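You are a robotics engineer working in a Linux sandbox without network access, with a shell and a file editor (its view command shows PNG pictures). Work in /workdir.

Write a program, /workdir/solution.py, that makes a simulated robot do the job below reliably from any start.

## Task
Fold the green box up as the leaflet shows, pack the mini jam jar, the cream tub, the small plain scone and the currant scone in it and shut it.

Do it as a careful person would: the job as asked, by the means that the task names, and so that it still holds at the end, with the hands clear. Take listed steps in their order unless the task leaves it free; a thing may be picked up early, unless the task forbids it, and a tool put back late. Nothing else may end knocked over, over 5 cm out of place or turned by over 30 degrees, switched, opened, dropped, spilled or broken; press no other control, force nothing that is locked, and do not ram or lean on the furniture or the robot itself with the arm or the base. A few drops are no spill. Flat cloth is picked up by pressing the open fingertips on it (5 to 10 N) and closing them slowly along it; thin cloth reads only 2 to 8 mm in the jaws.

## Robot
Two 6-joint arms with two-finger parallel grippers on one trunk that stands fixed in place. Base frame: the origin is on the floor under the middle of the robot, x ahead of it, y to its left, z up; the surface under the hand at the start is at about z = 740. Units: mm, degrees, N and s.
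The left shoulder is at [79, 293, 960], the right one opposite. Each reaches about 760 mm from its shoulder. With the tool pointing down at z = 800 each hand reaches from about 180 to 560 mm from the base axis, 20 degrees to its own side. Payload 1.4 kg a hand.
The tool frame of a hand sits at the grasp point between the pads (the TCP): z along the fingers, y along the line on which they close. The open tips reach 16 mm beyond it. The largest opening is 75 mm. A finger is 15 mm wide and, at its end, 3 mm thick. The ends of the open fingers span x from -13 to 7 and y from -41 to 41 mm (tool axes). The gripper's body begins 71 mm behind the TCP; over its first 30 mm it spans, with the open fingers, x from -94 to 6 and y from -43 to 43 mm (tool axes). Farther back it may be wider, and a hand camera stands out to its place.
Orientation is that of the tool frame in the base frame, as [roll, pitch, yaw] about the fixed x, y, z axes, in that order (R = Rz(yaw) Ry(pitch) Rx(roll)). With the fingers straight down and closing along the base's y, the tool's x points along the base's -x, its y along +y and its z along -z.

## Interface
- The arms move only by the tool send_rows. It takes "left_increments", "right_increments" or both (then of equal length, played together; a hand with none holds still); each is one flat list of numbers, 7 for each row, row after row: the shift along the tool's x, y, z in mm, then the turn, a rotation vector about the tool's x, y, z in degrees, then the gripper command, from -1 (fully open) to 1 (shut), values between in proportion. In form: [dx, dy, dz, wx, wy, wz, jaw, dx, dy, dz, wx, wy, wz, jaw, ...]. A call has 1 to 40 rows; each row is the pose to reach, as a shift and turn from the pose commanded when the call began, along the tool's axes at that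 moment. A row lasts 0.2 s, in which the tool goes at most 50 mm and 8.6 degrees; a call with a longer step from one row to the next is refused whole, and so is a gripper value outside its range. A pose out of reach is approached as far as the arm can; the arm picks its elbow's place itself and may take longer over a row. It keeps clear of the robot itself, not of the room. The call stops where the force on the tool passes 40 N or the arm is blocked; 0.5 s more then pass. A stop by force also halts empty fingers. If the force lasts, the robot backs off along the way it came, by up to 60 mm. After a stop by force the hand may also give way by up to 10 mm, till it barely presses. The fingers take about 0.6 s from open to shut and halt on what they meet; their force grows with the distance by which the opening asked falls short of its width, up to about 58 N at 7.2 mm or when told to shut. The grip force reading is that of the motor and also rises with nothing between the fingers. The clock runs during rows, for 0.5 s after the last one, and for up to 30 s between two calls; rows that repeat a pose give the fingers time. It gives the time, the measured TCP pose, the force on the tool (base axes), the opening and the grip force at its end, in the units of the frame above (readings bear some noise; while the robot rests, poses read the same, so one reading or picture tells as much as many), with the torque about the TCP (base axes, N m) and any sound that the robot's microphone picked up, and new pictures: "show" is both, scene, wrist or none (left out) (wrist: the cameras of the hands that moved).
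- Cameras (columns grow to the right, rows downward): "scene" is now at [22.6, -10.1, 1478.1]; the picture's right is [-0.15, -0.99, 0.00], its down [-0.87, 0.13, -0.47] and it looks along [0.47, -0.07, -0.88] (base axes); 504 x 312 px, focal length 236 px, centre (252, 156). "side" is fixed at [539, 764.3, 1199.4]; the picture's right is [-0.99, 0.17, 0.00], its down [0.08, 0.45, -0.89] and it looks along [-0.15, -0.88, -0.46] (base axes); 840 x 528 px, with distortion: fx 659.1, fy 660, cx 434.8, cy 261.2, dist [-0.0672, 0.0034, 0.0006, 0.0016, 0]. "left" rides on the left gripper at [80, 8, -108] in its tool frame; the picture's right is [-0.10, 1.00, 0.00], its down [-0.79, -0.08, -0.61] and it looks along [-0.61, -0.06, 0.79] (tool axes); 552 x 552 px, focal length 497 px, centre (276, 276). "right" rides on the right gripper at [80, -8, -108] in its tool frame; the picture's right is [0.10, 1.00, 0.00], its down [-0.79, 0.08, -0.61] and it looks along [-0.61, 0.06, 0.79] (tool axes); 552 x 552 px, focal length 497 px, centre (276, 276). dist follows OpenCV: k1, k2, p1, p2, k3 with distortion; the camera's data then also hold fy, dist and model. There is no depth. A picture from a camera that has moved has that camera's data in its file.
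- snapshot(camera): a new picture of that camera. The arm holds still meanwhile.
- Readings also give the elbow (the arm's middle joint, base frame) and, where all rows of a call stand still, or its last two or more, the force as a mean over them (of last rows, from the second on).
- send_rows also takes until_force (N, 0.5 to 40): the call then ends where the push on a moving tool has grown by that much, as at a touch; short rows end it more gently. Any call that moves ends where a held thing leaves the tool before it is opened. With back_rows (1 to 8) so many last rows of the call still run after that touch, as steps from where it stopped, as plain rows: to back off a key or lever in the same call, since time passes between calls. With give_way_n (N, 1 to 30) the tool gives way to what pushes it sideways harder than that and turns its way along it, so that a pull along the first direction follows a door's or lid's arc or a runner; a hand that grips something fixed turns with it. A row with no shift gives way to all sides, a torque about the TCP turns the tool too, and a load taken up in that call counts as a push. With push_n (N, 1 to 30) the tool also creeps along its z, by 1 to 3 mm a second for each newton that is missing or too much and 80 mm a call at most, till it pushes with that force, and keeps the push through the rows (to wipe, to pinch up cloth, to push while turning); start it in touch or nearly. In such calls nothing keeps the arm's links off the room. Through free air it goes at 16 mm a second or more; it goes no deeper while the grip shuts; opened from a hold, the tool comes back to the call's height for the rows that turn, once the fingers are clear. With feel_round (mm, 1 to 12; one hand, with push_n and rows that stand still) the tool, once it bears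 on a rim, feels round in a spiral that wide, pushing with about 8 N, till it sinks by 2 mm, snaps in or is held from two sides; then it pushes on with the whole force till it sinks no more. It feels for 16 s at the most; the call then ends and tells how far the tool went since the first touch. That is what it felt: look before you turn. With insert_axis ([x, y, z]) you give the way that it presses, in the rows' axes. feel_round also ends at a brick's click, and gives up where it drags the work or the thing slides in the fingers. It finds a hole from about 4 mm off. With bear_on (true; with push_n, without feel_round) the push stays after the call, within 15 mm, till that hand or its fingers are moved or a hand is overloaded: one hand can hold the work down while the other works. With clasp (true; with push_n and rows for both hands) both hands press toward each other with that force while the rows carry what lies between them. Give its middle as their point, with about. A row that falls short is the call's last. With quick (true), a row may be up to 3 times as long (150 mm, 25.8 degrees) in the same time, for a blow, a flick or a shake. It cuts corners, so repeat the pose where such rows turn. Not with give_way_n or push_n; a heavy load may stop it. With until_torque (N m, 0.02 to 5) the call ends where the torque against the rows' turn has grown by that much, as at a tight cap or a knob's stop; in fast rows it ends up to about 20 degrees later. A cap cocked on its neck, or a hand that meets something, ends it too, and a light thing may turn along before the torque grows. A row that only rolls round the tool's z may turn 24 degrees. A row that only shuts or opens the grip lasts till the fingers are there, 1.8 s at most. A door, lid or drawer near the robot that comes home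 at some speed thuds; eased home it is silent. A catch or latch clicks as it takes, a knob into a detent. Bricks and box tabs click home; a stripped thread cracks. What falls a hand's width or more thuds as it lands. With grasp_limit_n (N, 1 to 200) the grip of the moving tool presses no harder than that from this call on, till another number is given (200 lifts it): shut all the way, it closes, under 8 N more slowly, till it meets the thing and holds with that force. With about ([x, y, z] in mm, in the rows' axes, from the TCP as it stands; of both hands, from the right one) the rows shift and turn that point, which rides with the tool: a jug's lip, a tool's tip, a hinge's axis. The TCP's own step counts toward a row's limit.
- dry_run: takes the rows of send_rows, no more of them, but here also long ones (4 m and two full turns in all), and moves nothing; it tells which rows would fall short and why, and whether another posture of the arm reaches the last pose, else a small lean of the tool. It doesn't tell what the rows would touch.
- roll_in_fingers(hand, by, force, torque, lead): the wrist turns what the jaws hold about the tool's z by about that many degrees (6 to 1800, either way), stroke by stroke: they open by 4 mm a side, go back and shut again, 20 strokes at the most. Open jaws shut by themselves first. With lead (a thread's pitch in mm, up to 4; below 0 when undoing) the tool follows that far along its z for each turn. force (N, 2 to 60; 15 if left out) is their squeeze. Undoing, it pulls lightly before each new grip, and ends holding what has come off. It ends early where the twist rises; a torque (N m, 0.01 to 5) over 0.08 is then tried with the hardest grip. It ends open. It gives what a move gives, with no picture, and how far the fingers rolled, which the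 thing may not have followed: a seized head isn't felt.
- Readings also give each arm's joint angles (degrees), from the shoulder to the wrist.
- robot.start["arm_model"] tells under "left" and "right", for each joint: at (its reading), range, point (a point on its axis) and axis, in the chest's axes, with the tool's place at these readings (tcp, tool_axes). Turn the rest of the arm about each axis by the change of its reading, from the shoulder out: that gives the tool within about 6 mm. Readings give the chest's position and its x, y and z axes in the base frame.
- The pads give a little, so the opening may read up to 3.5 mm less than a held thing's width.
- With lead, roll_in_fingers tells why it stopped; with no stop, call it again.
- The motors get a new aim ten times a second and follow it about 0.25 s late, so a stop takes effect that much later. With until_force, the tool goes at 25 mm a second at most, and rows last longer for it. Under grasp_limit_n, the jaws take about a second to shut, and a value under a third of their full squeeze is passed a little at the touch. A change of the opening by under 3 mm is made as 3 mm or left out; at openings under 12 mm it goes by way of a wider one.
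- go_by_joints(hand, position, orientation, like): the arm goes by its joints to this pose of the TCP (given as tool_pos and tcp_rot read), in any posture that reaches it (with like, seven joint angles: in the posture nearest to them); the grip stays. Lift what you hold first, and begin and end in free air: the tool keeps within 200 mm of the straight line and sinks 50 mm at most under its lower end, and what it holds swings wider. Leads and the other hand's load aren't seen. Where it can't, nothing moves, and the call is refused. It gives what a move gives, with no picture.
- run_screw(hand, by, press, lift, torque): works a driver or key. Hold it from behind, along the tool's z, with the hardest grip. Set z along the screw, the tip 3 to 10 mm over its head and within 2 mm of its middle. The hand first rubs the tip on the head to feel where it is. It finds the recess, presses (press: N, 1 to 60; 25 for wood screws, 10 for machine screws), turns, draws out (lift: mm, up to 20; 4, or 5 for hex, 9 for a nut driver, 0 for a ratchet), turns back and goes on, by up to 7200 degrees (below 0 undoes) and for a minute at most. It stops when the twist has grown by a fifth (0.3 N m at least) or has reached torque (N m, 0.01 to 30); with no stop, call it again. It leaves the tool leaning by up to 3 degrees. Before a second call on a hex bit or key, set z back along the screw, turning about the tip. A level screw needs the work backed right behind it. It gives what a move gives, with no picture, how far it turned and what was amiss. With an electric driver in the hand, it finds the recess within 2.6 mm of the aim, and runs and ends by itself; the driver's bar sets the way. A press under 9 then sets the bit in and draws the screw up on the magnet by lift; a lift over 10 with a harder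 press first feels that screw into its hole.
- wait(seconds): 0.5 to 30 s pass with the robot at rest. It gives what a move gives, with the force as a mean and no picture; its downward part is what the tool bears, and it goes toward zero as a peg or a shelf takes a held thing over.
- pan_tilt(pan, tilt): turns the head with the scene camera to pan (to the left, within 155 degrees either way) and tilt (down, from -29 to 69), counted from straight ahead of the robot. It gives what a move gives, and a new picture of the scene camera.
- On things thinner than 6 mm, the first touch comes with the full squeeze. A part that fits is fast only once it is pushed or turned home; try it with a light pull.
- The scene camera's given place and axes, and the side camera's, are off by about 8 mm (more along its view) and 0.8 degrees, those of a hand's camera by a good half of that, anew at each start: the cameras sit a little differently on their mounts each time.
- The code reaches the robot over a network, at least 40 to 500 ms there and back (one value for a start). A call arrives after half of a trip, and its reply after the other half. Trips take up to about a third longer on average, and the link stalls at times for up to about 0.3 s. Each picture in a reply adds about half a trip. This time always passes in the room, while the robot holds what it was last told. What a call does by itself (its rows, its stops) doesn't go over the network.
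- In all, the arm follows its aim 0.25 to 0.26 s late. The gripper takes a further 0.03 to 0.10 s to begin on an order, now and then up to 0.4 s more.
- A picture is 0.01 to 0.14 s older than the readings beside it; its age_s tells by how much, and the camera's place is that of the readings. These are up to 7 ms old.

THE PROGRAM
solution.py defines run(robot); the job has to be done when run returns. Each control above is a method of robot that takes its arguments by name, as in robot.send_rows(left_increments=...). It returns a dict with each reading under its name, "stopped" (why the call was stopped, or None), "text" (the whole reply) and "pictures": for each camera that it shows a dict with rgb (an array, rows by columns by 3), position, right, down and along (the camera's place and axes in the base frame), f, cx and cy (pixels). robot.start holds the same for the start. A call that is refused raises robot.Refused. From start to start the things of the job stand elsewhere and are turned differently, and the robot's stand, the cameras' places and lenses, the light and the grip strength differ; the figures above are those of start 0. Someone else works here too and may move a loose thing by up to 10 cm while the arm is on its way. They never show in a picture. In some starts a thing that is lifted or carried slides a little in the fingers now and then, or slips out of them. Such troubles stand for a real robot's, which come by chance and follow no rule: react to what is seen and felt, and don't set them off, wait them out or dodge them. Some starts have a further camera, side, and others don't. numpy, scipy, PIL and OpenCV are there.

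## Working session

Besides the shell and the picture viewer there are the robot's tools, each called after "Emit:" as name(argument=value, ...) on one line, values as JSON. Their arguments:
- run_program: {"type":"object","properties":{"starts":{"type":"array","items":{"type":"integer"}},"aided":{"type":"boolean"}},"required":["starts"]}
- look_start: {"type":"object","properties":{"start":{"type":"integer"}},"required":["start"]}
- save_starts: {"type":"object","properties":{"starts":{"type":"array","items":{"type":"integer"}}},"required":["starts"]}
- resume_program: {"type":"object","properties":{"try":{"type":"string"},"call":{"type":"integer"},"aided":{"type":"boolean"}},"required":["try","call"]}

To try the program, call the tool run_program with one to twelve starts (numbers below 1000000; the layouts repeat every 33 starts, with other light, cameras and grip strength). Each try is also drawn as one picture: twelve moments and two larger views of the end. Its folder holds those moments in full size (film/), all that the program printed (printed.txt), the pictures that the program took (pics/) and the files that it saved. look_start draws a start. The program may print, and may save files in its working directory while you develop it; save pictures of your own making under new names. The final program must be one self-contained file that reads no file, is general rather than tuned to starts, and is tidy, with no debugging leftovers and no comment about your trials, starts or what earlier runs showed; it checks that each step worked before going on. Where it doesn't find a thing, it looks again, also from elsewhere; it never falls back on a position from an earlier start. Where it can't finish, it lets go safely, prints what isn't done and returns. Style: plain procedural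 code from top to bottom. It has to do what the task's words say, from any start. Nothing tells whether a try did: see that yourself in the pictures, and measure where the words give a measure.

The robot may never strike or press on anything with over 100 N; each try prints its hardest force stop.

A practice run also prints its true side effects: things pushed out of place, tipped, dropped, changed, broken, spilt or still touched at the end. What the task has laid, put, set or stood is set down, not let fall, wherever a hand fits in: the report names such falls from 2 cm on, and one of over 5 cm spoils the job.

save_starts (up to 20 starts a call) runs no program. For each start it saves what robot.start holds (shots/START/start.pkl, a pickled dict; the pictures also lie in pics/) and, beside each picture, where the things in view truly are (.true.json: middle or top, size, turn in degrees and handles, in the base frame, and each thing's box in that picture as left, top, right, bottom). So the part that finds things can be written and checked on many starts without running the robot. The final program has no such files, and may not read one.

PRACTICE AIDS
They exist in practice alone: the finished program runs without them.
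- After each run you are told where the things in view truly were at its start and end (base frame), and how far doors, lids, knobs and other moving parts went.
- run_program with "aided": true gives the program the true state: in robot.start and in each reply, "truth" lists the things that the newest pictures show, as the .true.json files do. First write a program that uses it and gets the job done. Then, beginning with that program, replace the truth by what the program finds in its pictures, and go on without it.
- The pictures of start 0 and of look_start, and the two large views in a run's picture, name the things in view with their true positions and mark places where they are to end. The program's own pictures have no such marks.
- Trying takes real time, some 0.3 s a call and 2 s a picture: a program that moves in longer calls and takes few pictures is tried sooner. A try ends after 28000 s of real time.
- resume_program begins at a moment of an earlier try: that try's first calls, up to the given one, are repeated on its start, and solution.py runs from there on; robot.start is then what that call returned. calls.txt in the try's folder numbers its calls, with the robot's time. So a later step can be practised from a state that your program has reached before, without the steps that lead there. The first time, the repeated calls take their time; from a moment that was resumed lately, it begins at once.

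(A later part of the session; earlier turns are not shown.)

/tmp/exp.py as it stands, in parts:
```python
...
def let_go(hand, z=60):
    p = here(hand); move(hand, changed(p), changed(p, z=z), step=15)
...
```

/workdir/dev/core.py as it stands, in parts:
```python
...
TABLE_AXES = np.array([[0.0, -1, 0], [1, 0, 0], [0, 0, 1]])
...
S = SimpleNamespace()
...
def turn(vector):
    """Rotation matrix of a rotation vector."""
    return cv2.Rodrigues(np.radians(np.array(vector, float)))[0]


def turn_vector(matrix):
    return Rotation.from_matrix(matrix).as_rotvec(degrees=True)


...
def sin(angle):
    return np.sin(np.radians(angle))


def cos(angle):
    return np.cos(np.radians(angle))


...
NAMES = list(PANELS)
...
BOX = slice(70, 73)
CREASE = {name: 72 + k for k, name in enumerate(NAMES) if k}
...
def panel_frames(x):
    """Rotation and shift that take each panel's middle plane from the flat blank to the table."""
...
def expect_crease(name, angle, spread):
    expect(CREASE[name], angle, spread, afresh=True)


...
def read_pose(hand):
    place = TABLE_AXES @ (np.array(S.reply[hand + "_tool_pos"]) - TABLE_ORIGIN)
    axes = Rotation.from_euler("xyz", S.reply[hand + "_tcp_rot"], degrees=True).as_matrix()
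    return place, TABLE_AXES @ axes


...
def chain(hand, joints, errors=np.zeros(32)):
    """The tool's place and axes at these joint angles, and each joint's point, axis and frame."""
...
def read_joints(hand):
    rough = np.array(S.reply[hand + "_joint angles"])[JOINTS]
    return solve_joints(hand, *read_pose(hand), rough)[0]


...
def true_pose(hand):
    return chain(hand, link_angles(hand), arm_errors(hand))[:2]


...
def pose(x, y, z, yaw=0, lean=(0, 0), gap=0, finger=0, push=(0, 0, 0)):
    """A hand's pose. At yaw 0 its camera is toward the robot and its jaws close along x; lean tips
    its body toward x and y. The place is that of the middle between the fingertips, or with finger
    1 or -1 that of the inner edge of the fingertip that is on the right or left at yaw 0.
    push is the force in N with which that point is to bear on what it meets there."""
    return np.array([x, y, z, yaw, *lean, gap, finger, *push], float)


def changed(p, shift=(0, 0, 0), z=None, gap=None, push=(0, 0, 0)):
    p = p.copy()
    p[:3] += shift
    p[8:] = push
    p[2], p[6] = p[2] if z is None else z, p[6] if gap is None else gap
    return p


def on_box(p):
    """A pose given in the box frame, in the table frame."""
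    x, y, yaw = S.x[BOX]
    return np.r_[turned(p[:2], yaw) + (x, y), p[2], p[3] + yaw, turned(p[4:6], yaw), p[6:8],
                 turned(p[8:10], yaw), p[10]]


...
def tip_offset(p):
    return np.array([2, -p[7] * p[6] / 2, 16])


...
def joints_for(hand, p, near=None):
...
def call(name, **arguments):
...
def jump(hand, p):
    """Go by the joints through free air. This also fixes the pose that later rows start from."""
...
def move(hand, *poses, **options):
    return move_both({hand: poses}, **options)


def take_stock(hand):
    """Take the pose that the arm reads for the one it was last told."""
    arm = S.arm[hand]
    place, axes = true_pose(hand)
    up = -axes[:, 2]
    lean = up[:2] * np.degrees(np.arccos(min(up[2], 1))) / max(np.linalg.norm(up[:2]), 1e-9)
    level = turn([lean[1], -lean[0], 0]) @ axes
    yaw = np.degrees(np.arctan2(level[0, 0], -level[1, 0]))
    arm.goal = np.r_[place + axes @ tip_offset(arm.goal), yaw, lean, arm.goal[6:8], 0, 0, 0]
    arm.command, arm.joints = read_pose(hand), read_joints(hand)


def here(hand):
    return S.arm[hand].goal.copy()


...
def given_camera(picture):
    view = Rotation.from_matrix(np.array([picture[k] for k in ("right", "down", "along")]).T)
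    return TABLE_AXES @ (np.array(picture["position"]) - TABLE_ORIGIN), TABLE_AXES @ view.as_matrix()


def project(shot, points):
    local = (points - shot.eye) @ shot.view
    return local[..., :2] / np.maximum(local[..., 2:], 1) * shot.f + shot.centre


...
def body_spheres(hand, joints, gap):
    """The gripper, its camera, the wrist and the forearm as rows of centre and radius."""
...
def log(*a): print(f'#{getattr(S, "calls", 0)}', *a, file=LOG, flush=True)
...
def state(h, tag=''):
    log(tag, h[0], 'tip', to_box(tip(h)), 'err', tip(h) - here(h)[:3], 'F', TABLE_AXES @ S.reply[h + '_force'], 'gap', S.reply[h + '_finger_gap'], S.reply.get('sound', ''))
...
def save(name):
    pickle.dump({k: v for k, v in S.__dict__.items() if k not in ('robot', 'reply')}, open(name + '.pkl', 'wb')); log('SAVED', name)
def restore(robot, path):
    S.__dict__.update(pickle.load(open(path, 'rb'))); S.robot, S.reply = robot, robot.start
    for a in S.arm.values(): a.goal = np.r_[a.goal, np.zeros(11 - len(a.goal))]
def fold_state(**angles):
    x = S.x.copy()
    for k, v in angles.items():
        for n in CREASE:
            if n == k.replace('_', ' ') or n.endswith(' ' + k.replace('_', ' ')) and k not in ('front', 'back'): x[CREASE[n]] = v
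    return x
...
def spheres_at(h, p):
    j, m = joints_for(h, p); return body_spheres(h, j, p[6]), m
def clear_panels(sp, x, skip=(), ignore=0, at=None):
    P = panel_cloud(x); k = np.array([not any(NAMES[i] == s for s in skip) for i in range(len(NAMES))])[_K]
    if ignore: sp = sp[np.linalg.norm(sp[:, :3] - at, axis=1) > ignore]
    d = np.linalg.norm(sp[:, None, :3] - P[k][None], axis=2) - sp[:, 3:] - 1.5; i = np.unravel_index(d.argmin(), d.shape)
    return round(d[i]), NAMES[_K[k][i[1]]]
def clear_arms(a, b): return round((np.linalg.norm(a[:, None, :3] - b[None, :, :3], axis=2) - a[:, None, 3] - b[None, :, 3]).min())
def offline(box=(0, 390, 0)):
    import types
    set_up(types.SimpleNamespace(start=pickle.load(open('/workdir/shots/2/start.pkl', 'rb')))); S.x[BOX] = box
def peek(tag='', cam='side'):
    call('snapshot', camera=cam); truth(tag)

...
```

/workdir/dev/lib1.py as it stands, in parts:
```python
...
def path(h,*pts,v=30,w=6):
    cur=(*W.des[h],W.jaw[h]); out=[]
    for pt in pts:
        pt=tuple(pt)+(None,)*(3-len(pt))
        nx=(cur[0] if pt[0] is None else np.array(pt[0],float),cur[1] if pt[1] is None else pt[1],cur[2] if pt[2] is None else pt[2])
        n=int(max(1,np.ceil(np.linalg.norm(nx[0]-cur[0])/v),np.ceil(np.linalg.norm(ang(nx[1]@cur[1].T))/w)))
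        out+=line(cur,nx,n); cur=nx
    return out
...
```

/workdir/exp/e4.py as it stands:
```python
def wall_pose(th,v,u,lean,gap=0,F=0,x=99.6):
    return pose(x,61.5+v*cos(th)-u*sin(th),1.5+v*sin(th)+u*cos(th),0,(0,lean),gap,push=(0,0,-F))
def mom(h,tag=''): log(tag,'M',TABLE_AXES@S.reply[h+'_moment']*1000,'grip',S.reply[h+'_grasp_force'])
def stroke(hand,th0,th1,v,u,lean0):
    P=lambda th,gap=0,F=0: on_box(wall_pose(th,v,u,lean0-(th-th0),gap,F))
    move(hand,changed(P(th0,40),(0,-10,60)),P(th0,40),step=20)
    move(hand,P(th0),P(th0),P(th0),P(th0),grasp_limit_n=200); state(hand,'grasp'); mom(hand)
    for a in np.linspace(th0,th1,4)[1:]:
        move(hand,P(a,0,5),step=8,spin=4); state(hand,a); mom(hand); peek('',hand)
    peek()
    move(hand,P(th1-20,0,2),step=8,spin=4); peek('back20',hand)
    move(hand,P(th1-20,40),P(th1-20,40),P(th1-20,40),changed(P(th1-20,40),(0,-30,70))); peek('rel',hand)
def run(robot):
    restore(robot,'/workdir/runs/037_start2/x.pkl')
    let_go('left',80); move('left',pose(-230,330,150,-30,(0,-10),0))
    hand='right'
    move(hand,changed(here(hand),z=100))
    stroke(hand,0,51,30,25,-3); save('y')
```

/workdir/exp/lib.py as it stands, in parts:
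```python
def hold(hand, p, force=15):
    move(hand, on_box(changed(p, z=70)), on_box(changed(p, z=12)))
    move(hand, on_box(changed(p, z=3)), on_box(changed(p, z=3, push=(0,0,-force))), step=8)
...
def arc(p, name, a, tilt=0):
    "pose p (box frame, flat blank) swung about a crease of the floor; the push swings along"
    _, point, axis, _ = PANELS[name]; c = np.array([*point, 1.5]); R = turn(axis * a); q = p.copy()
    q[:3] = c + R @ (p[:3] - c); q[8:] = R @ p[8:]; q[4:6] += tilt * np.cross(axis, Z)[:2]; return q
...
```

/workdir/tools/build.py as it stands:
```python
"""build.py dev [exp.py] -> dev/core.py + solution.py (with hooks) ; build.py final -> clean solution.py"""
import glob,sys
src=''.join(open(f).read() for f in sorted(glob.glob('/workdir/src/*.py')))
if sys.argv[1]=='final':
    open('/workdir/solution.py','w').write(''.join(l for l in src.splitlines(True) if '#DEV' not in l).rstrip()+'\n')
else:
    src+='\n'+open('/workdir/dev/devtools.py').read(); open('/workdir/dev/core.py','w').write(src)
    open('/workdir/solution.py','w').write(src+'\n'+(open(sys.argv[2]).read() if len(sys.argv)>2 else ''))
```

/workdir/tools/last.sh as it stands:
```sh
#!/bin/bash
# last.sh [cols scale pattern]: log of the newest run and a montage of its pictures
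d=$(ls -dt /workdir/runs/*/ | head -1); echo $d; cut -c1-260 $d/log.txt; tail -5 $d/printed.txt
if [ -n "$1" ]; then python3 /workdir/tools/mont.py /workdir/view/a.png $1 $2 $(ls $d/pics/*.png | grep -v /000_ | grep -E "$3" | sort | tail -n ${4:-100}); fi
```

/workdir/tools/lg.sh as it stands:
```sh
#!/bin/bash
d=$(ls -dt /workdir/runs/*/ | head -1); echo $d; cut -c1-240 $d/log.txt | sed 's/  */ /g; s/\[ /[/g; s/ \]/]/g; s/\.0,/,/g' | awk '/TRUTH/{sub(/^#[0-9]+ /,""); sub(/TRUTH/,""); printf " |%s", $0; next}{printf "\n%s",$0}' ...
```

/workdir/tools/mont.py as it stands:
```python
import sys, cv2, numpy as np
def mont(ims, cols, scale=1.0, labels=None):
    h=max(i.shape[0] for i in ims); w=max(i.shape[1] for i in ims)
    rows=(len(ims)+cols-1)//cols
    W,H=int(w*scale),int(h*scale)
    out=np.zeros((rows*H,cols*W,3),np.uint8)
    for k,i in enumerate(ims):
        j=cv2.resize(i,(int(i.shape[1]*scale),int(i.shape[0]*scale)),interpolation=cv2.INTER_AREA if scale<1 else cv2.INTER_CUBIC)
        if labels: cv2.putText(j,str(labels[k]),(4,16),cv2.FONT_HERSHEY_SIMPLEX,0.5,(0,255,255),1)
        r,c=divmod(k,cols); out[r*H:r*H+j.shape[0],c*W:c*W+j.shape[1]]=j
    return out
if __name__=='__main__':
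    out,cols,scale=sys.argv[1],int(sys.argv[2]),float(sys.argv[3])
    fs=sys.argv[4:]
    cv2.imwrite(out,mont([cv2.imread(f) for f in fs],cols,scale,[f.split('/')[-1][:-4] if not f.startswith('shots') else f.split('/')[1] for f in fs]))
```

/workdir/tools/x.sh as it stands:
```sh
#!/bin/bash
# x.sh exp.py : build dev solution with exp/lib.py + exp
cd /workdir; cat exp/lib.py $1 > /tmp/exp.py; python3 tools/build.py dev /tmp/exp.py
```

```bash
cd /workdir
python3 - <<'E'
import re
p='/workdir/src/c_move.py'; s=open(p).read()
old=s[s.index('def take_stock'):s.index('def here(')]
new='''def take_stock(hand):
    """Take the pose that the arm reads for the one it was last told."""
    arm = S.arm[hand]
    place, axes = true_pose(hand)
    arm.goal = pose_of(place + axes @ tip_offset(arm.goal), axes, *arm.goal[6:8])
    arm.command, arm.joints = read_pose(hand), read_joints(hand)


'''
s=s.replace(old,new)
s=s.replace('''def changed(p,''','''def pose_of(point, axes, gap=0, finger=0, push=(0, 0, 0)):
    """The pose with the tool's axes as given."""
    up = -axes[:, 2]
    lean = up[:2] * np.degrees(np.arccos(min(up[2], 1))) / max(np.linalg.norm(up[:2]), 1e-9)
    level = turn([lean[1], -lean[0], 0]) @ axes
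    return pose(*point, np.degrees(np.arctan2(level[0, 0], -level[1, 0])), lean, gap, finger, push)


def changed(p,''',1)
open(p,'w').write(s)
E
cat >> exp/lib.py <<'E'
def on_panel(x,name,point,heading,flip,gap=0,push=(0,0,0),finger=0,off=0,tilt=0):
    "fingertips at a point of the flat blank, tool body toward heading in the panel's plane; flip 1: camera to the left of heading seen from the inner face"
    R,t=panel_frames(x); k=NAMES.index(name); z=-np.array([cos(heading),sin(heading),0]); xx=flip*np.array([-sin(heading),cos(heading),0])
    A=turn(-flip*xx*tilt)@np.c_[xx,np.cross(z,xx),z]
    return pose_of(R[k]@np.array([*point,off])+t[k],R[k]@A,gap,finger,push)
def mom(h,tag=''): log(tag,'M',TABLE_AXES@S.reply[h+'_moment']*1000,'grip',S.reply[h+'_grasp_force'])
E
tools/x.sh exp/e4.py; cat > /tmp/t.py <<'E'
import sys; sys.path.insert(0,'/workdir/dev')
from core import *
exec(open('/workdir/exp/lib.py').read())
offline((0,400,0))
print(S.arm['left'].limits)
for xg in (-50,0,50):
 for sk in (0,15,30,45):
  for flip in (1,-1):
    row=[]; j=None
    for th in (90,20,45,90,120,135,145,155):
        x=fold_state(front=th,back=20); x[CREASE['right back ear']]=99
        p=on_panel(x,'front',(xg,-98),-90-sk,flip)
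        jj,m=joints_for('left',p,j); 
        if j is None: j=jj; continue
        sp=body_spheres('left',jj,0); c=clear_panels(sp,x,skip=('front','left front ear','right front ear'))
        row.append(f"{th}:{m:.0f}/{(sp[:,2]-sp[:,3]).min():.0f}/{c[0]}")
        if m>0: j=jj
    print(xg,sk,flip,' '.join(row), p[3:6])
E
python3 /tmp/t.py
```

```text
[[-148.  173.]
 [ -88.  118.]
 [   2.  175.]
 [ -88.   88.]
 [   2.  178.]
 [-118.  118.]]
-50 0 1 20:-16/3/34 45:-21/23/34 90:-8/37/34 120:3/30/27 135:-19/23/20 145:-99/20/9 155:-99/7/-15 [90.  0. 65.]
-50 0 -1 20:22/3/34 45:45/23/34 90:42/37/34 120:-3/30/27 135:-99/23/20 145:-99/20/20 155:-99/20/5 [-90.   0.  65.]
-50 15 1 20:-28/-5/34 45:-7/23/34 90:-3/37/34 120:6/30/27 135:-1/23/20 145:-23/18/-9 155:-99/-6/-21 [ 99.6 -18.7  63.2]
-50 15 -1 20:8/3/34 45:29/23/34 90:58/37/34 120:14/30/27 135:-99/23/20 145:-99/20/18 155:-99/14/-8 [-80.4 -18.7  63.2]
-50 30 1 20:-45/-15/33 45:3/17/33 90:2/36/33 120:8/30/27 135:13/17/14 145:-4/5/-1 155:-23/-23/-11 [109.4 -36.8  57.8]
-50 30 -1 20:-22/1/33 45:17/23/33 90:54/36/33 120:28/30/27 135:0/23/20 145:-99/18/7 155:-99/9/-20 [-70.6 -36.8  57.8]
-50 45 1 20:-46/-25/16 45:-4/-5/16 90:4/18/15 120:8/6/3 135:12/-5/-8 145:11/-13/-16 155:-5/-38/-19 [119.6 -53.8  48.8]
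-50 45 -1 20:-44/-3/33 45:5/22/33 90:44/36/33 120:36/29/26 135:17/22/19 145:-3/16/-1 155:-99/-1/-28 [-60.4 -53.8  48.8]
0 0 1 20:-22/3/34 45:-27/23/34 90:-14/37/34 120:-2/30/27 135:-99/24/21 145:-99/21/15 155:-99/10/-9 [90.  0. 65.]
0 0 -1 20:21/3/34 45:46/23/34 90:36/37/34 120:-99/29/26 135:-99/24/26 145:-99/23/30 155:-99/23/13 [-90.   0.  65.]
0 15 1 20:-8/-5/34 45:-13/23/34 90:-10/37/34 120:-0/30/27 135:-5/23/20 145:-99/19/-2 155:-99/-2/-25 [ 99.6 -18.7  63.2]
0 15 -1 20:23/3/34 45:41/23/34 90:55/37/34 120:9/30/27 135:-99/23/20 145:-99/21/23 155:-99/20/2 [-80.4 -18.7  63.2]
0 30 1 20:-30/-15/33 45:-3/17/33 90:-7/36/33 120:-0/30/27 135:5/17/14 145:-4/5/-13 155:-99/-20/-25 [109.4 -36.8  57.8]
0 30 -1 20:-7/1/33 45:27/23/33 90:62/36/33 120:29/30/27 135:-4/23/20 145:-99/19/16 155:-99/19/-7 [-70.6 -36.8  57.8]
0 45 1 20:-36/-25/16 45:1/-5/16 90:-7/18/15 120:-4/6/3 135:1/-5/-8 145:6/-13/-19 155:-2/-33/-26 [119.6 -53.8  48.8]
0 45 -1 20:-28/-3/33 45:15/22/33 90:50/36/33 120:36/29/26 135:23/22/19 145:-0/16/6 155:-99/6/-26 [-60.4 -53.8  48.8]
50 0 1 20:-27/3/34 45:-32/23/34 90:-20/37/34 120:-6/30/27 135:-99/24/21 145:-99/22/23 155:-99/17/2 [90.  0. 65.]
50 0 -1 20:20/3/34 45:46/23/34 90:28/37/34 120:-99/27/26 135:-99/23/21 145:-99/21/12 155:-99/21/21 [-90.   0.  65.]
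50 15 1 20:-3/-5/34 45:-18/23/34 90:-16/37/34 120:-6/30/27 135:-14/23/20 145:-99/20/10 155:-99/5/-13 [ 99.6 -18.7  63.2]
50 15 -1 20:31/3/34 45:54/23/34 90:50/37/34 120:-99/30/27 135:-99/23/22 145:-99/21/29 155:-99/21/14 [-80.4 -18.7  63.2]
50 30 1 20:-16/-15/33 45:-8/17/33 90:-14/36/33 120:-8/30/27 135:-2/17/14 145:-6/5/-9 155:-99/-13/-32 [109.4 -36.8  57.8]
50 30 -1 20:7/1/33 45:39/23/33 90:68/36/33 120:27/30/27 135:-99/23/20 145:-99/20/17 155:-99/20/-1 [-70.6 -36.8  57.8]
50 45 1 20:-25/-25/17 45:-3/-5/17 90:-16/17/15 120:-15/6/3 135:-10/-5/-8 145:-5/-13/-16 155:2/-26/-26 [119.6 -53.8  48.8]
50 45 -1 20:-14/-3/33 45:24/22/33 90:56/36/33 120:36/29/26 135:28/22/19 145:-1/16/13 155:-99/10/-16 [-60.4 -53.8  48.8]
```

```bash
cd /workdir; cat > /tmp/t.py <<'E'
import sys; sys.path.insert(0,'/workdir/dev')
from core import *
exec(open('/workdir/exp/lib.py').read())
offline((0,400,0))
for box in ((0,400,0),(0,400,15),(0,400,30),(0,350,0),(0,350,15),(0,350,30),(-60,350,0),(-60,350,15),(-60,350,30),(-60,380,45)):
 S.x[BOX]=box; out=[]
 for xg in (-40,20):
  for sk in (15,30,40):
    row=[]; j=None; best=0
    for th in (90,110,120,130,135,140,145,150,155,160):
        x=fold_state(front=th,back=20); x[CREASE['right back ear']]=99
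        p=on_panel(x,'front',(xg,-104),-90-sk,-1)
        jj,m=joints_for('left',p,j); j=jj
        sp=body_spheres('left',jj,0); c=clear_panels(sp,x,skip=('front','left front ear','right front ear'))
        if m<5: why='j'; break
        if min(c[0],(sp[:,2]-sp[:,3]).min())<0: why='c'; break
        best=th
    out.append(f'{xg},{sk}:{best}{why}')
 print(box,*out)
E
python3 /tmp/t.py
```

```text
(0, 400, 0) -40,15:120j -40,30:130j -40,40:135j 20,15:110j 20,30:130j 20,40:135j
(0, 400, 15) -40,15:130j -40,30:145j -40,40:145c 20,15:120j 20,30:140j 20,40:150c
(0, 400, 30) -40,15:145j -40,30:150c -40,40:155c 20,15:135j 20,30:155c 20,40:155c
(0, 350, 0) -40,15:130j -40,30:140j -40,40:145j 20,15:120j 20,30:135j 20,40:145j
(0, 350, 15) -40,15:140j -40,30:145c -40,40:150c 20,15:135j 20,30:150j 20,40:150c
(0, 350, 30) -40,15:150c -40,30:150c -40,40:155c 20,15:140c 20,30:155c 20,40:155c
(-60, 350, 0) -40,15:130j -40,30:135j -40,40:140j 20,15:130j 20,30:140j 20,40:145j
(-60, 350, 15) -40,15:140j -40,30:145c -40,40:145c 20,15:135j 20,30:145c 20,40:145c
(-60, 350, 30) -40,15:145c -40,30:150c -40,40:150c 20,15:140c 20,30:150c 20,40:155c
(-60, 380, 45) -40,15:150c -40,30:155c -40,40:155c 20,15:140c 20,30:155c 20,40:155c
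```

```bash
cd /workdir; cat > /tmp/t.py <<'E'
import sys; sys.path.insert(0,'/workdir/dev')
from core import *
import itertools
exec(open('/workdir/exp/lib.py').read())
offline((0,400,0))
res=[]
H={}
for yaw,lx,ly,gap in itertools.product((0,30,60,90),(0,15,25),(-10,0,10),(70,)):
    sp,m=spheres_at('right',on_box(pose(30,15,3,yaw,(lx,ly),gap)))
    if m>6: H[yaw,lx,ly]=sp
print(len(H))
for yaw,lx,le in itertools.product((-90,-60,-30),(-15,-30),(-20,-35)):
    sps=[];ms=[];cs=[]
    for th in (15,60,90,120,165):
        p=arc(pose(-35,-115,-2,yaw,(lx,np.interp(th,(15,90,165),(-50,-35,le)))),'front',th)
        sp,m=spheres_at('left',on_box(p)); sps.append(sp); ms.append(m)
    for k,h in H.items(): res.append((min(clear_arms(h,s) for s in sps),k,(yaw,lx,le),round(min(ms))))
res.sort(reverse=True)
for r in [r for r in res if r[3]>5][:12]: print(r)
print([r for r in res if r[3]>5 and r[1][1]<=15 and r[2][1]>=-15][:5])
E
python3 /tmp/t.py
```

```text
36
(35, (0, 25, 10), (-30, -30, -35), 15)
(35, (0, 25, 10), (-60, -30, -35), 18)
(34, (0, 25, 10), (-90, -30, -20), 19)
(34, (0, 25, 10), (-90, -30, -35), 19)
(34, (0, 25, 0), (-60, -30, -35), 18)
(33, (0, 25, 10), (-30, -15, -35), 26)
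(33, (0, 25, 10), (-30, -30, -20), 15)
(33, (0, 25, 10), (-60, -30, -20), 18)
(33, (0, 25, 0), (-30, -30, -35), 15)
(33, (0, 25, 0), (-90, -30, -35), 19)
(32, (0, 25, 0), (-90, -30, -20), 19)
(32, (0, 25, -10), (-30, -30, -35), 15)
[(30, (0, 15, 10), (-30, -15, -35), 26), (22, (0, 15, 0), (-30, -15, -35), 26), (19, (30, 15, 10), (-90, -15, -35), 31), (18, (0, 15, 10), (-30, -15, -20), 26), (15, (30, 15, 10), (-30, -15, -35), 26)]
```

```bash
cd /workdir; cat > exp/e5.py <<'E'
def run(robot):
    restore(robot,'/workdir/runs/039_start2/y.pkl')
    expect_crease('back',20,2); expect_crease('right back ear',90,3); expect_crease('right front ear',6,2)
    P=lambda th,F=0: on_box(arc(pose(-35,-114,-1.5,-70,(-22,np.interp(th,(0,15,90,165),(-50,-50,-35,-30))),push=(0,0,F)),'front',th))
    a=changed(P(0),z=5)
    move('left',changed(a,(0,-50,110)),changed(a,(0,-40,15)),a); state('left','under'); peek()
    h=pose(30,15,3,0,(20,8),70)
    move('right',on_box(changed(h,z=110)),on_box(changed(h,z=40)))
    move('right',on_box(changed(h,z=3)),on_box(changed(h,push=(0,0,-22))),step=8); state('right','hold'); peek(); save('a')
    for ths in ((12,20,30),(45,60),(75,90),(105,120),(135,150),(160,168)):
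        move('left',*[P(t,(.4*t+8.4)*10/53) for t in ths],step=12); state('left',ths[-1]); state('right'); peek('','left')
    peek()
    move('left',*[P(t,(t-90)*10/53) for t in (150,130,110,90)],P(70),changed(P(70),(0,-10,40)),step=20); peek('rel')
    let_go('right',110); expect_crease('front',88,5); peek(); save('b')
E
tools/x.sh exp/e5.py && python3 dev/fake.py
```

```text
fake ok 131
```

Emit:
resume_program(try="039_start2", call=109, aided=true)

```text
start 2: the program ran to its end; ended at 211 s after 22 calls; force stops 0; side effects: none; picture: runs/040_start2/film.png
truly, at the start (base frame, mm): green box middle [388.0, -44.0, 742.0], turned -90.0 degrees; mini jam jar middle [568.0, -282.0, 761.0], turned -25.0 degrees; green box inside top [392.0, -44.0, 743.0], turned -90.0 degrees; cream tub middle [515.0, -431.0, 757.0], turned -10.0 degrees; small plain scone middle [658.0, 192.0, 758.0], turned 87.0 degrees; currant scone middle [363.0, 282.0, 758.0], turned 44.0 degrees; green box right front ear middle [295.0, -171.0, 742.0], turned to -0.0 degrees (shut 90.0, open 0.0); green box left front ear middle [295.0, 84.0, 742.0], turned to -0.0 degrees (shut 90.0, open 0.0); green box right outer wall middle [389.0, -180.0, 742.0], turned to 0.0 degrees (shut 90.0, open 0.0); green box right wall top middle [389.0, -216.0, 742.0], turned to -0.0 degrees (shut 90.0, open 0.0); green box right inner wall middle [389.0, -252.0, 742.0], turned to -0.0 degrees (shut 90.0, open 0.0); green box front wall middle [294.0, -44.0, 742.0], turned to -0.0 degrees (shut 90.0, open 0.0); green box left outer wall middle [388.0, 93.0, 742.0], turned to 0.0 degrees (shut 90.0, open 0.0); green box right back ear middle [482.0, -171.0, 742.0], turned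 to -0.0 degrees (shut 90.0, open 0.0); green box left wall top middle [388.0, 129.0, 742.0], turned to -0.0 degrees (shut 90.0, open 0.0); green box left inner wall middle [388.0, 165.0, 742.0], turned to -0.0 degrees (shut 90.0, open 0.0)
truly, at the end (base frame, mm): green box middle [393.0, -32.0, 742.0], turned -91.0 degrees; mini jam jar middle [579.0, -227.0, 761.0], turned -31.0 degrees; green box inside top [397.0, -32.0, 743.0], turned -91.0 degrees; cream tub middle [515.0, -431.0, 757.0], turned -10.0 degrees; small plain scone middle [658.0, 192.0, 758.0], turned 87.0 degrees; currant scone middle [363.0, 282.0, 758.0], turned 44.0 degrees; green box right back ear middle [475.0, -138.0, 777.0], turned to 78.9 degrees (shut 90.0, open 0.0); green box back wall middle [486.0, -33.0, 751.0], turned to 16.9 degrees (shut 90.0, open 0.0); green box front wall middle [298.0, -31.0, 742.0], turned to 0.2 degrees (shut 90.0, open 0.0); green box right outer wall middle [391.0, -168.0, 742.0], turned to 0.4 degrees (shut 90.0, open 0.0); green box left front ear middle [301.0, 97.0, 742.0], turned to 0.6 degrees (shut 90.0, open 0.0); green box right wall top middle [390.0, -205.0, 742.0], turned to -0.1 degrees (shut 90.0, open 0.0); green box lid middle [575.0, -34.0, 777.0], turned to -1.0 degrees (shut 90.0, open 0.0); green box right front ear middle [298.0, -158.0, 745.0], turned to 5.9 degrees (shut 90.0, open 0.0); green box right lid wing middle [574.0, -151.0, 777.0], turned to 0.2 degrees (shut 90.0, open 0.0); green box left back ear middle [486.0, 94.0, 751.0], turned to 0.0 degrees (shut 90.0, open 0.0)
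truly, parts that move: green box right front ear turns from 90 (shut) to 0 (open) degrees: -0 at the start, -0 to 5.9 on the way, 5.9 at the end; green box left front ear turns from 90 (shut) to 0 (open) degrees: -0 at the start, -0 to 0.6 on the way, 0.6 at the end; green box right outer wall turns from 90 (shut) to 0 (open) degrees: 0 at the start, 0 to 0.6 on the way, 0.4 at the end; green box right wall top turns from 90 (shut) to 0 (open) degrees: -0 at the start, -0.1 to -0 on the way, -0.1 at the end; green box right inner wall turns from 90 (shut) to 0 (open) degrees: -0 at the start, -0.1 to -0 on the way, -0.1 at the end; green box front wall turns from 90 (shut) to 0 (open) degrees: -0 at the start, -0 to 0.2 on the way, 0.2 at the end; green box left outer wall turns from 90 (shut) to 0 (open) degrees: 0 at the start, 0 to 0 on the way, 0 at the end; green box right back ear turns from 90 (shut) to 0 (open) degrees: -0 at the start, -0 to 98.9 on the way, 78.9 at the end
```

```bash
cd /workdir; tools/lg.sh; tools/last.sh 2 0.8 'side' 4 >/dev/null
```

```text
/workdir/runs/040_start2/
#110 STOP None ["left hand out of reach, approached as far as the arm can: row 11 (row 11: the arm would meet the robot's body; short by 19.0 mm and 1.0 degrees)"]
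#110 under l tip [-31.2 -164.5 103.9] err [0. 0. 0.] F [-2.1 0.8 0.6] gap 0.0  | Ba=19 rBaEa=90 rFrEa=6 (32, 396, 762, -1, 20)
#113 hold r tip [40. 16.8 11.8] err [10. 1.7 8.8] F [0.1 -0.7 30.5] gap 69.1  | Ba=16 Li=-1 rBaEa=68 rFrEa=6 (32, 392, 741, -1, 0)
#114 SAVED a
#115 STOP None ["left hand out of reach, approached as far as the arm can: row 1 (row 1: the arm would meet the robot's body; short by 14.0 mm and 1.0 degrees)"]
#115 30 l tip [-31.1 -164.3 103.5] err [0. 0. 0.] F [-0.3 0.6 -0.1] gap 0.0 
#115 r tip [39.5 16.3 11.8] err [9.5 1.2 8.8] F [-0.1 0.7 29.7] gap 69.1  | Ba=16 Li=-1 rBaEa=68 rFrEa=6 (32, 392, 741, -1, 0)
#117 STOP None ["left hand out of reach, approached as far as the arm can: row 1 (row 1: the arm would meet the robot's body; short by 15.0 mm and 1.0 degrees)"]
#117 60 l tip [-31. -164.3 103.5] err [0. 0. 0.] F [-1.6 -0.6 0.9] gap 0.0 
#117 r tip [39.5 16.3 11.8] err [9.5 1.2 8.8] F [-1. 0.2 29.3] gap 69.1  | Ba=16 Li=-1 rBaEa=68 rFrEa=6 (32, 392, 741, -1, 0)
#119 STOP None ["left hand out of reach, approached as far as the arm can: row 1 (row 1: the arm would meet the robot's body; short by 13.0 mm and 1.0 degrees)"]
#119 90 l tip [-31.2 -163.8 103.] err [0. 0. 0.] F [-1.8 -0.4 0.6] gap 0.0 
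#119 r tip [39.5 16.3 11.8] err [9.5 1.2 8.8] F [-0.8 -0.3 29.6] gap 69.1  | Ba=16 Li=-1 rBaEa=68 rFrEa=6 (32, 392, 741, -1, 0)
#121 STOP None ["left hand out of reach, approached as far as the arm can: row 1 (row 1: the arm would meet the robot's body; short by 13.0 mm and 1.0 degrees)"]
#121 120 l tip [-31.1 -163.8 103.] err [0. 0. 0.] F [-1.5 -0.5 0.5] gap 0.0 
#121 r tip [39.5 16.3 11.8] err [9.5 1.2 8.8] F [-0.2 -0.7 29.2] gap 69.1  | Ba=16 Li=-1 rBaEa=68 rFrEa=6 (32, 392, 741, -1, 0)
#123 STOP None ["left hand out of reach, approached as far as the arm can: row 1 (row 1: the arm would meet the robot's body; short by 12.0 mm and 1.0 degrees)"]
#123 150 l tip [-31.1 -163.8 103.] err [0. 0. 0.] F [-0.6 0. 0.6] gap 0.0 
#123 r tip [39.5 16.3 11.8] err [9.5 1.2 8.8] F [0.4 0.1 29.8] gap 69.1  | Ba=16 Li=-1 rBaEa=68 rFrEa=6 (32, 392, 741, -1, 0)
#125 STOP None ["left hand out of reach, approached as far as the arm can: row 1 (row 1: the arm would meet the robot's body; short by 12.0 mm and 2.0 degrees)"]
#125 168 l tip [-31.2 -163.8 103.1] err [0. 0. 0.] F [-0.8 -0.2 1.2] gap 0.0 
#125 r tip [39.5 16.4 11.8] err [9.5 1.3 8.8] F [0.2 0.1 29.8] gap 69.1  | Ba=16 Li=-1 rBaEa=68 rFrEa=6 (32, 392, 741, -1, 0) | Ba=16 Li=-1 rBaEa=68 rFrEa=6 (32, 392, 741, -1, 0)
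#128 STOP None ["left hand out of reach, approached as far as the arm can: row 1 (row 1: the arm would meet the robot's body; short by 18.0 mm and 2.0 degrees)"] |rel  Ba=16 Li=-1 rBaEa=68 rFrEa=6 (32, 393, 741, -1, 0) | Ba=17 Li=-1 rBaEa=79 rFrEa=6 (32, 393, 742, -1, 0)
#131 SAVED b
```

```bash
cd /workdir; python3 tools/mont.py view/a.png 2 0.9 $(ls runs/040_start2/pics/*side.png | sort | tail -n 5 | head -2); cat dev/body.py | head -40; python3 - <<'E'
import pickle
st=pickle.load(open('/workdir/shots/2/start.pkl','rb')); print(st.keys()); print(st['chest position'], st['arm_model']['left']['point'])
E
```

```text
import numpy as np
def seg(a,b,r,n): return [(*(np.array(a,float)+(np.array(b,float)-a)*k/(n-1)),r) for k in range(n)]
def hand_spheres(gap,side):
    s=[]
    for g in (-1,1):
        y=g*gap/2
        s+=seg([2,y+g*2,11],[0,y+g*5,-12],6,4)+seg([-4,y+g*9,-28],[-4,y+g*12,-50],12,3)+seg([-12,y+g*4,-2],[-42,y+g*8,-33],7,5)+seg([-28,y+g*11,-45],[-84,y+g*11,-58],12,5)
    for y in (-22,22): s+=seg([-10,y,-72],[-80,y,-72],20,4)
    s+=seg([-43,0,-95],[-43,0,-175],31,4)+seg([-10,side*4,-112],[70,side*8,-112],8,5)+[(87,side*8,-112,20)]
    return np.array(s)
def spheres(K,q,gap,side):
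    p,R,P,A=K.fk(q,True)
    h=hand_spheres(gap,side); h[:,:3]=h[:,:3]@R.T+p
    c=p+R@[-43.5,0,-168]; a=P[4]-c; a/=np.linalg.norm(a)
    s=seg(c+a*50,c+a*72,32,2)+seg(c+a*72,P[3]+a*62,32,3)+seg(P[3]+a*62,P[3],34,3)+seg(P[3]-A[3]*20,P[3]+A[3]*20,36,2)+seg(P[3],P[2],36,8)
    return np.r_[h,np.array(s)]
def clearance(a,b):
    d=np.linalg.norm(a[:,None,:3]-b[None,:,:3],axis=2)-a[:,None,3]-b[None,:,3]
    i=np.unravel_index(d.argmin(),d.shape); return d[i],i
dict_keys(['stopped', 'text', 'clock', 'left_tool_pos', 'left_tcp_rot', 'left_force', 'left_moment', 'left_finger_gap', 'left_grasp_force', 'left_joint angles', 'left_elbow', 'right_tool_pos', 'right_tcp_rot', 'right_force', 'right_moment', 'right_finger_gap', 'right_grasp_force', 'right_joint angles', 'right_elbow', 'chest position', 'chest axes', 'head pan, tilt', 'pictures', 'arm_model'])
[0.1, 0.1, 960.0] [[60.0, 300.0, -40.9], [74.3, 286.0, 0.0], [74.3, 286.0, 0.0], [131.1, 230.5, 251.8], [311.2, 54.5, 237.5], [339.7, 26.5, 163.8], [311.4, 53.8, 128.2]]
```

View /workdir/view/a.png

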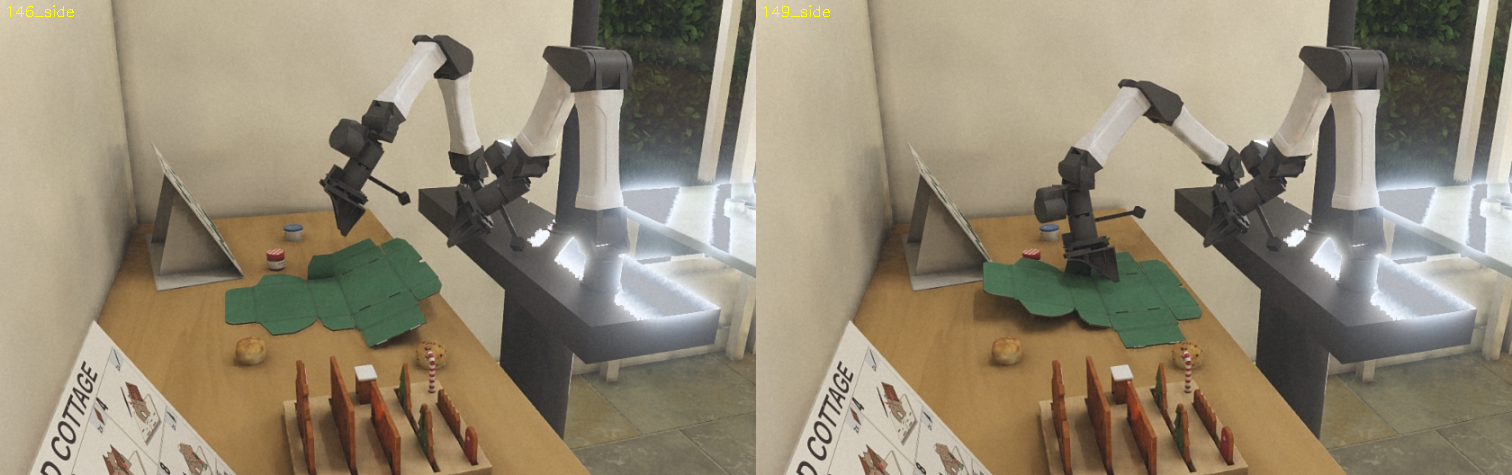

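```bash
cd /workdir
cat > exp/e6.py <<'E'
def probe(hand,a,b,n=40):
    arm=S.arm[hand]; place,axes=arm.command; g=here(hand); nums=[]; ps=[g+(a-g)*k/4 for k in range(1,5)]+[a+(b-a)*k/35 for k in range(1,36)]
    j=arm.joints; js=[]
    for p in ps:
        j,m=joints_for(hand,p,j); js.append((j,m)); c=chain(hand,j)[:2]
        nums+=[*(c[0]-place)@axes,*turn_vector(axes.T@c[1]),1]
    t=call('dry_run',**{hand+'_increments':[float(v) for v in nums]})['text']
    import re
    rows=[(int(r),w) for r,w in re.findall(r'row (\d+): ([^;)]*)',t)]
    if not rows: log('free',t[:200]); return
    r,w=rows[0]; log(r,w,ps[r-1][:6],js[r-1][1]); OUT.append((hand,w,js[r-1][0],js[r-2][0]))
OUT=[]
def run(robot):
    restore(robot,'/workdir/runs/017_start2/a.pkl')
    jump('left',pose(-100,380,120,-45))
    for yaw,lean,z,x in ((-90,(0,0),10,-50),(-90,(0,0),60,-50),(-90,(0,0),120,-50),(-90,(0,0),170,-50),(0,(0,0),10,-50),(0,(0,0),60,-50),(0,(0,0),-40,-50),(-90,(0,-50),10,0),(-90,(0,-50),100,0),(-90,(-48,-25),10,0),(-90,(-22,-50),10,0),(-90,(0,-30),10,0),(-90,(0,-70),30,0),(0,(-50,0),10,-150)):
        probe('left',pose(x,400,z,yaw,lean),pose(x,120,z,yaw,lean))
    pickle.dump(OUT,open('out.pkl','wb'))
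E
tools/x.sh exp/e6.py
```

```text
(no output)
```

Emit:
resume_program(try="017_start2", call=26)

```text
start 2: the program ran to its end; ended at 61 s after 15 calls; force stops 0; side effects: none; picture: runs/041_start2/film.png
truly, at the start (base frame, mm): green box middle [388.0, -44.0, 742.0], turned -90.0 degrees; mini jam jar middle [568.0, -282.0, 761.0], turned -25.0 degrees; green box inside top [392.0, -44.0, 743.0], turned -90.0 degrees; cream tub middle [515.0, -431.0, 757.0], turned -10.0 degrees; small plain scone middle [658.0, 192.0, 758.0], turned 87.0 degrees; currant scone middle [363.0, 282.0, 758.0], turned 44.0 degrees; green box right front ear middle [295.0, -171.0, 742.0], turned to -0.0 degrees (shut 90.0, open 0.0); green box left front ear middle [295.0, 84.0, 742.0], turned to -0.0 degrees (shut 90.0, open 0.0); green box right outer wall middle [389.0, -180.0, 742.0], turned to 0.0 degrees (shut 90.0, open 0.0); green box right wall top middle [389.0, -216.0, 742.0], turned to -0.0 degrees (shut 90.0, open 0.0); green box right inner wall middle [389.0, -252.0, 742.0], turned to -0.0 degrees (shut 90.0, open 0.0); green box front wall middle [294.0, -44.0, 742.0], turned to -0.0 degrees (shut 90.0, open 0.0); green box left outer wall middle [388.0, 93.0, 742.0], turned to 0.0 degrees (shut 90.0, open 0.0); green box right back ear middle [482.0, -171.0, 742.0], turned to -0.0 degrees (shut 90.0, open 0.0); green box left wall top middle [388.0, 129.0, 742.0], turned to -0.0 degrees (shut 90.0, open 0.0); green box left inner wall middle [388.0, 165.0, 742.0], turned to -0.0 degrees (shut 90.0, open 0.0)
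truly, at the end (base frame, mm): green box middle [388.0, -44.0, 742.0], turned -90.0 degrees; mini jam jar middle [568.0, -282.0, 761.0], turned -25.0 degrees; green box inside top [392.0, -44.0, 743.0], turned -90.0 degrees; cream tub middle [515.0, -431.0, 757.0], turned -10.0 degrees; small plain scone middle [658.0, 192.0, 758.0], turned 87.0 degrees; currant scone middle [363.0, 282.0, 758.0], turned 44.0 degrees; green box left outer wall middle [388.0, 93.0, 742.0], turned to 0.0 degrees (shut 90.0, open 0.0); green box left wall top middle [388.0, 129.0, 742.0], turned to -0.0 degrees (shut 90.0, open 0.0); green box left inner wall middle [388.0, 165.0, 742.0], turned to -0.0 degrees (shut 90.0, open 0.0); green box left front ear middle [295.0, 84.0, 742.0], turned to -0.0 degrees (shut 90.0, open 0.0); green box left back ear middle [481.0, 84.0, 742.0], turned to -0.0 degrees (shut 90.0, open 0.0); green box front wall middle [294.0, -44.0, 742.0], turned to -0.0 degrees (shut 90.0, open 0.0); green box back wall middle [483.0, -44.0, 742.0], turned to 0.0 degrees (shut 90.0, open 0.0); green box left lid wing middle [576.0, 73.0, 742.0], turned to -0.0 degrees (shut 90.0, open 0.0); green box right inner wall middle [389.0, -252.0, 742.0], turned to -0.0 degrees (shut 90.0, open 0.0); green box right wall top middle [389.0, -216.0, 742.0], turned to -0.0 degrees (shut 90.0, open 0.0)
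truly, parts that move: green box right front ear turns from 90 (shut) to 0 (open) degrees: -0 at the start, -0 to -0 on the way, -0 at the end; green box left front ear turns from 90 (shut) to 0 (open) degrees: -0 at the start, -0 to -0 on the way, -0 at the end; green box right outer wall turns from 90 (shut) to 0 (open) degrees: 0 at the start, 0 to 0 on the way, 0 at the end; green box right wall top turns from 90 (shut) to 0 (open) degrees: -0 at the start, -0 to -0 on the way, -0 at the end; green box right inner wall turns from 90 (shut) to 0 (open) degrees: -0 at the start, -0 to -0 on the way, -0 at the end; green box front wall turns from 90 (shut) to 0 (open) degrees: -0 at the start, -0 to -0 on the way, -0 at the end; green box left outer wall turns from 90 (shut) to 0 (open) degrees: 0 at the start, 0 to 0 on the way, 0 at the end; green box right back ear turns from 90 (shut) to 0 (open) degrees: -0 at the start, -0 to -0 on the way, -0 at the end
```

```bash
cd /workdir; tools/lg.sh
```

```text
/workdir/runs/041_start2/
#28 26 the arm would meet the robot's body [-50. 224. 10. -90. 0. 0.] 54.790821606065094
#29 26 the arm would meet the robot's body [-50. 224. 60. -90. 0. 0.] 44.57877096936172
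#30 38 the arm would meet the robot's body [-50. 128. 120. -90. 0. 0.] 33.909909070780856
#31 free every row is in reach
#32 33 the arm would meet the robot's body [-50. 168. 10. 0. 0. 0.] 45.51588808650584
#33 32 the arm would meet the robot's body [-50. 176. 60. 0. 0. 0.] 48.083585792645806
#34 22 the arm would meet the robot's body [-50. 256. -40. 0. 0. 0.] 59.52383384251134
#35 14 the arm would meet the robot's body [0. 320. 10. -90. 0. -50.] 44.44195805169795
#36 21 the arm would meet the robot's body [0. 264. 100. -90. 0. -50.] 41.74810295310502
#37 21 the arm would meet the robot's body [0. 264. 10. -90. -48. -25.] 17.262892878759544
#38 13 the arm would meet the robot's body [0. 328. 10. -90. -22. -50.] 36.14302868873534
#39 22 the arm would meet the robot's body [0. 256. 10. -90. 0. -30.] 59.87431750953888
#40 5 the arm would meet the robot's body [0. 392. 30. -90. 0. -70.] 32.68836317111541
#41 21 the arm would meet the robot's body [-150. 264. 10. 0. -50. 0.] 33.477323060035076
```

```bash
cd /workdir; cat > /tmp/t.py <<'E'
import sys; sys.path.insert(0,'/workdir/dev')
from core import *
from scipy.optimize import least_squares
offline()
O=pickle.load(open('/workdir/runs/041_start2/out.pkl','rb'))
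def cl(sp,p):
    y1,z0,z1=p; d=np.c_[np.maximum(sp[:,1]-y1,0),np.maximum(np.maximum(z0-sp[:,2],sp[:,2]-z1),0)]
    return (np.linalg.norm(d,axis=1)-sp[:,3]).min()
SP=[body_spheres(h,(a+b)/2,0) for h,w,a,b in O]
for m in (0,5,10):
    r=least_squares(lambda p:[cl(s,p)-m for s in SP],(150,100,160),loss='soft_l1',f_scale=4); print(m,r.x,r.fun+m)
import glob,json
for s in range(33):
    t=json.load(open(f'/workdir/shots/{s}/pics/000_scene.true.json')) 
    if s==0: print([ (a['name']) for a in (t if isinstance(t,list) else t['things']) if 'green' not in a['name']])
E
python3 /tmp/t.py
```

```text
0 [ 96.9 -31.4 183.6] [  0.4   0.4   0.4 -24.  -14.4   0.4   0.4   0.4   0.4   0.4   0.4   0.4   0.4]
5 [122.2  86.8 178.6] [  5.4   5.4 -12.  -24.   -9.3   5.4   5.4   5.    5.4   5.4   5.4   5.4   5.4]
10 [ 53.9  88.6 176.9] [10.1 10.1  8.6  8.7 10.6 11.7  9.1  8.4 10.6  9.6  8.9  9.7 14.4]
['mini jam jar', 'cream tub', 'small plain scone', 'currant scone', 'gingerbread chimney']
```

```bash
cd /workdir; cat > /tmp/t.py <<'E'
import sys; sys.path.insert(0,'/workdir/dev')
from core import *
offline()
st=S.reply; ims=[]
for cam in ('scene','side'):
    p=st['pictures'][cam]; eye,view=given_camera(p); sh=SimpleNamespace(eye=eye,view=view,f=p['f'],centre=np.array([p['cx'],p['cy']]))
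    im=np.ascontiguousarray(p['rgb'][...,::-1])
    for y,z,c in ((55,177,(0,0,255)),(120,177,(0,255,0)),(120,120,(255,0,0))):
        q=project(sh,np.array([(x,y,z) for x in np.linspace(-350,350,30)]))
        for a in q: cv2.circle(im,(int(a[0]),int(a[1])),1,c,-1)
    ims.append(cv2.resize(im,None,fx=528/im.shape[0],fy=528/im.shape[0]))
cv2.imwrite('/workdir/view/a.png',np.hstack(ims))
E
python3 /tmp/t.py
```

```text
(no output)
```

View /workdir/view/a.png

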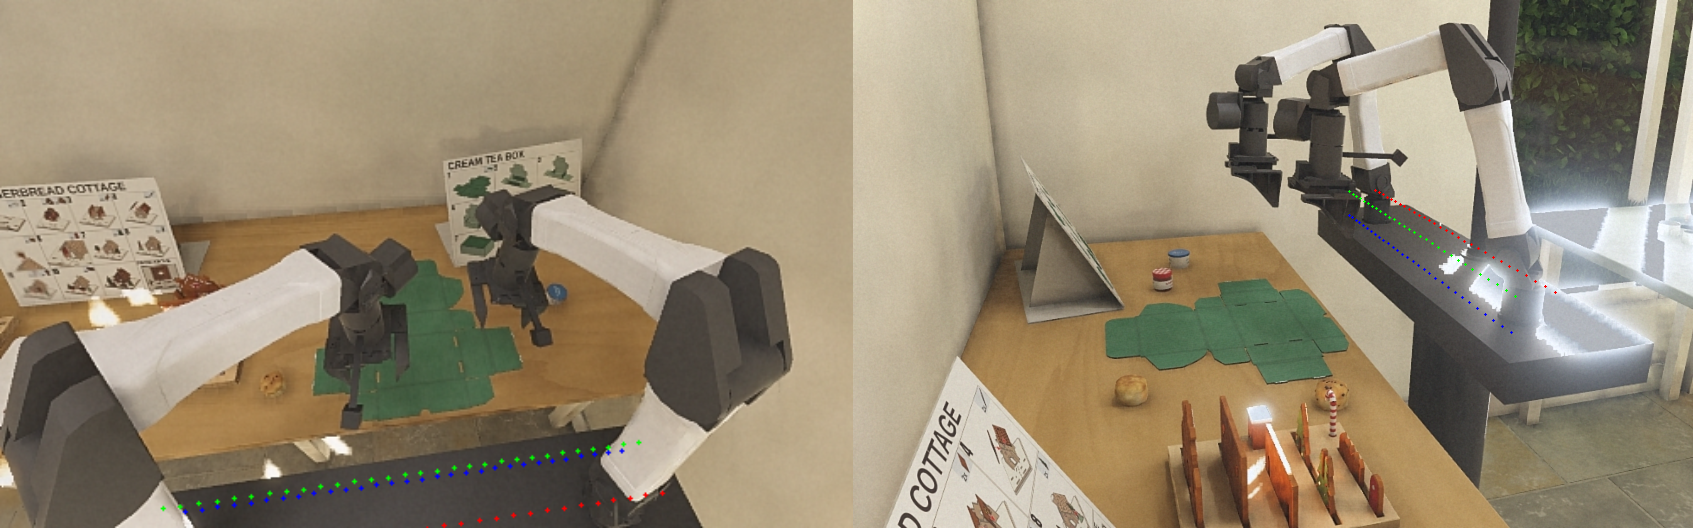

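```bash
cd /workdir; sed -i 's/^SP=.*/SP=[body_spheres(h,(a+b)\/2,0)[:-7] for h,w,a,b in O]/; s/(150,100,160)/(150,90,140)/' /tmp/t.py 2>/dev/null; cat > /tmp/t.py <<'E'
import sys; sys.path.insert(0,'/workdir/dev')
from core import *
from scipy.optimize import least_squares
offline()
O=pickle.load(open('/workdir/runs/041_start2/out.pkl','rb'))
def cl(sp,p):
    y1,z0,z1=p; d=np.c_[np.maximum(sp[:,1]-y1,0),np.maximum(np.maximum(z0-sp[:,2],sp[:,2]-z1),0)]
    return (np.linalg.norm(d,axis=1)-sp[:,3]).min()
SP=[body_spheres(h,(a+b)/2,0)[:-7] for h,w,a,b in O]
for m in (0,5,10):
    r=least_squares(lambda p:[cl(s,p)-m for s in SP],(150,90,140),loss='soft_l1',f_scale=4); print(m,r.x,r.fun+m)
E
python3 /tmp/t.py
```

```text
0 [166.1  90.  126.8] [ 15.8  21.7  -6.   -7.3   1.6 -17.3 -12.8   4.1   3.9  -7.9  -2.6   6.2 -13.1]
5 [160.7  90.  120.2] [ 21.3  29.8  -2.   -0.8   7.1 -11.8  -5.3  11.9  12.2  -0.4   3.5  13.7  -7.6]
10 [156.7  90.  116.3] [25.3 35.3  1.9  3.2 11.1 -7.9  0.  17.3 17.8  4.9  8.2 18.9 -3.6]
```

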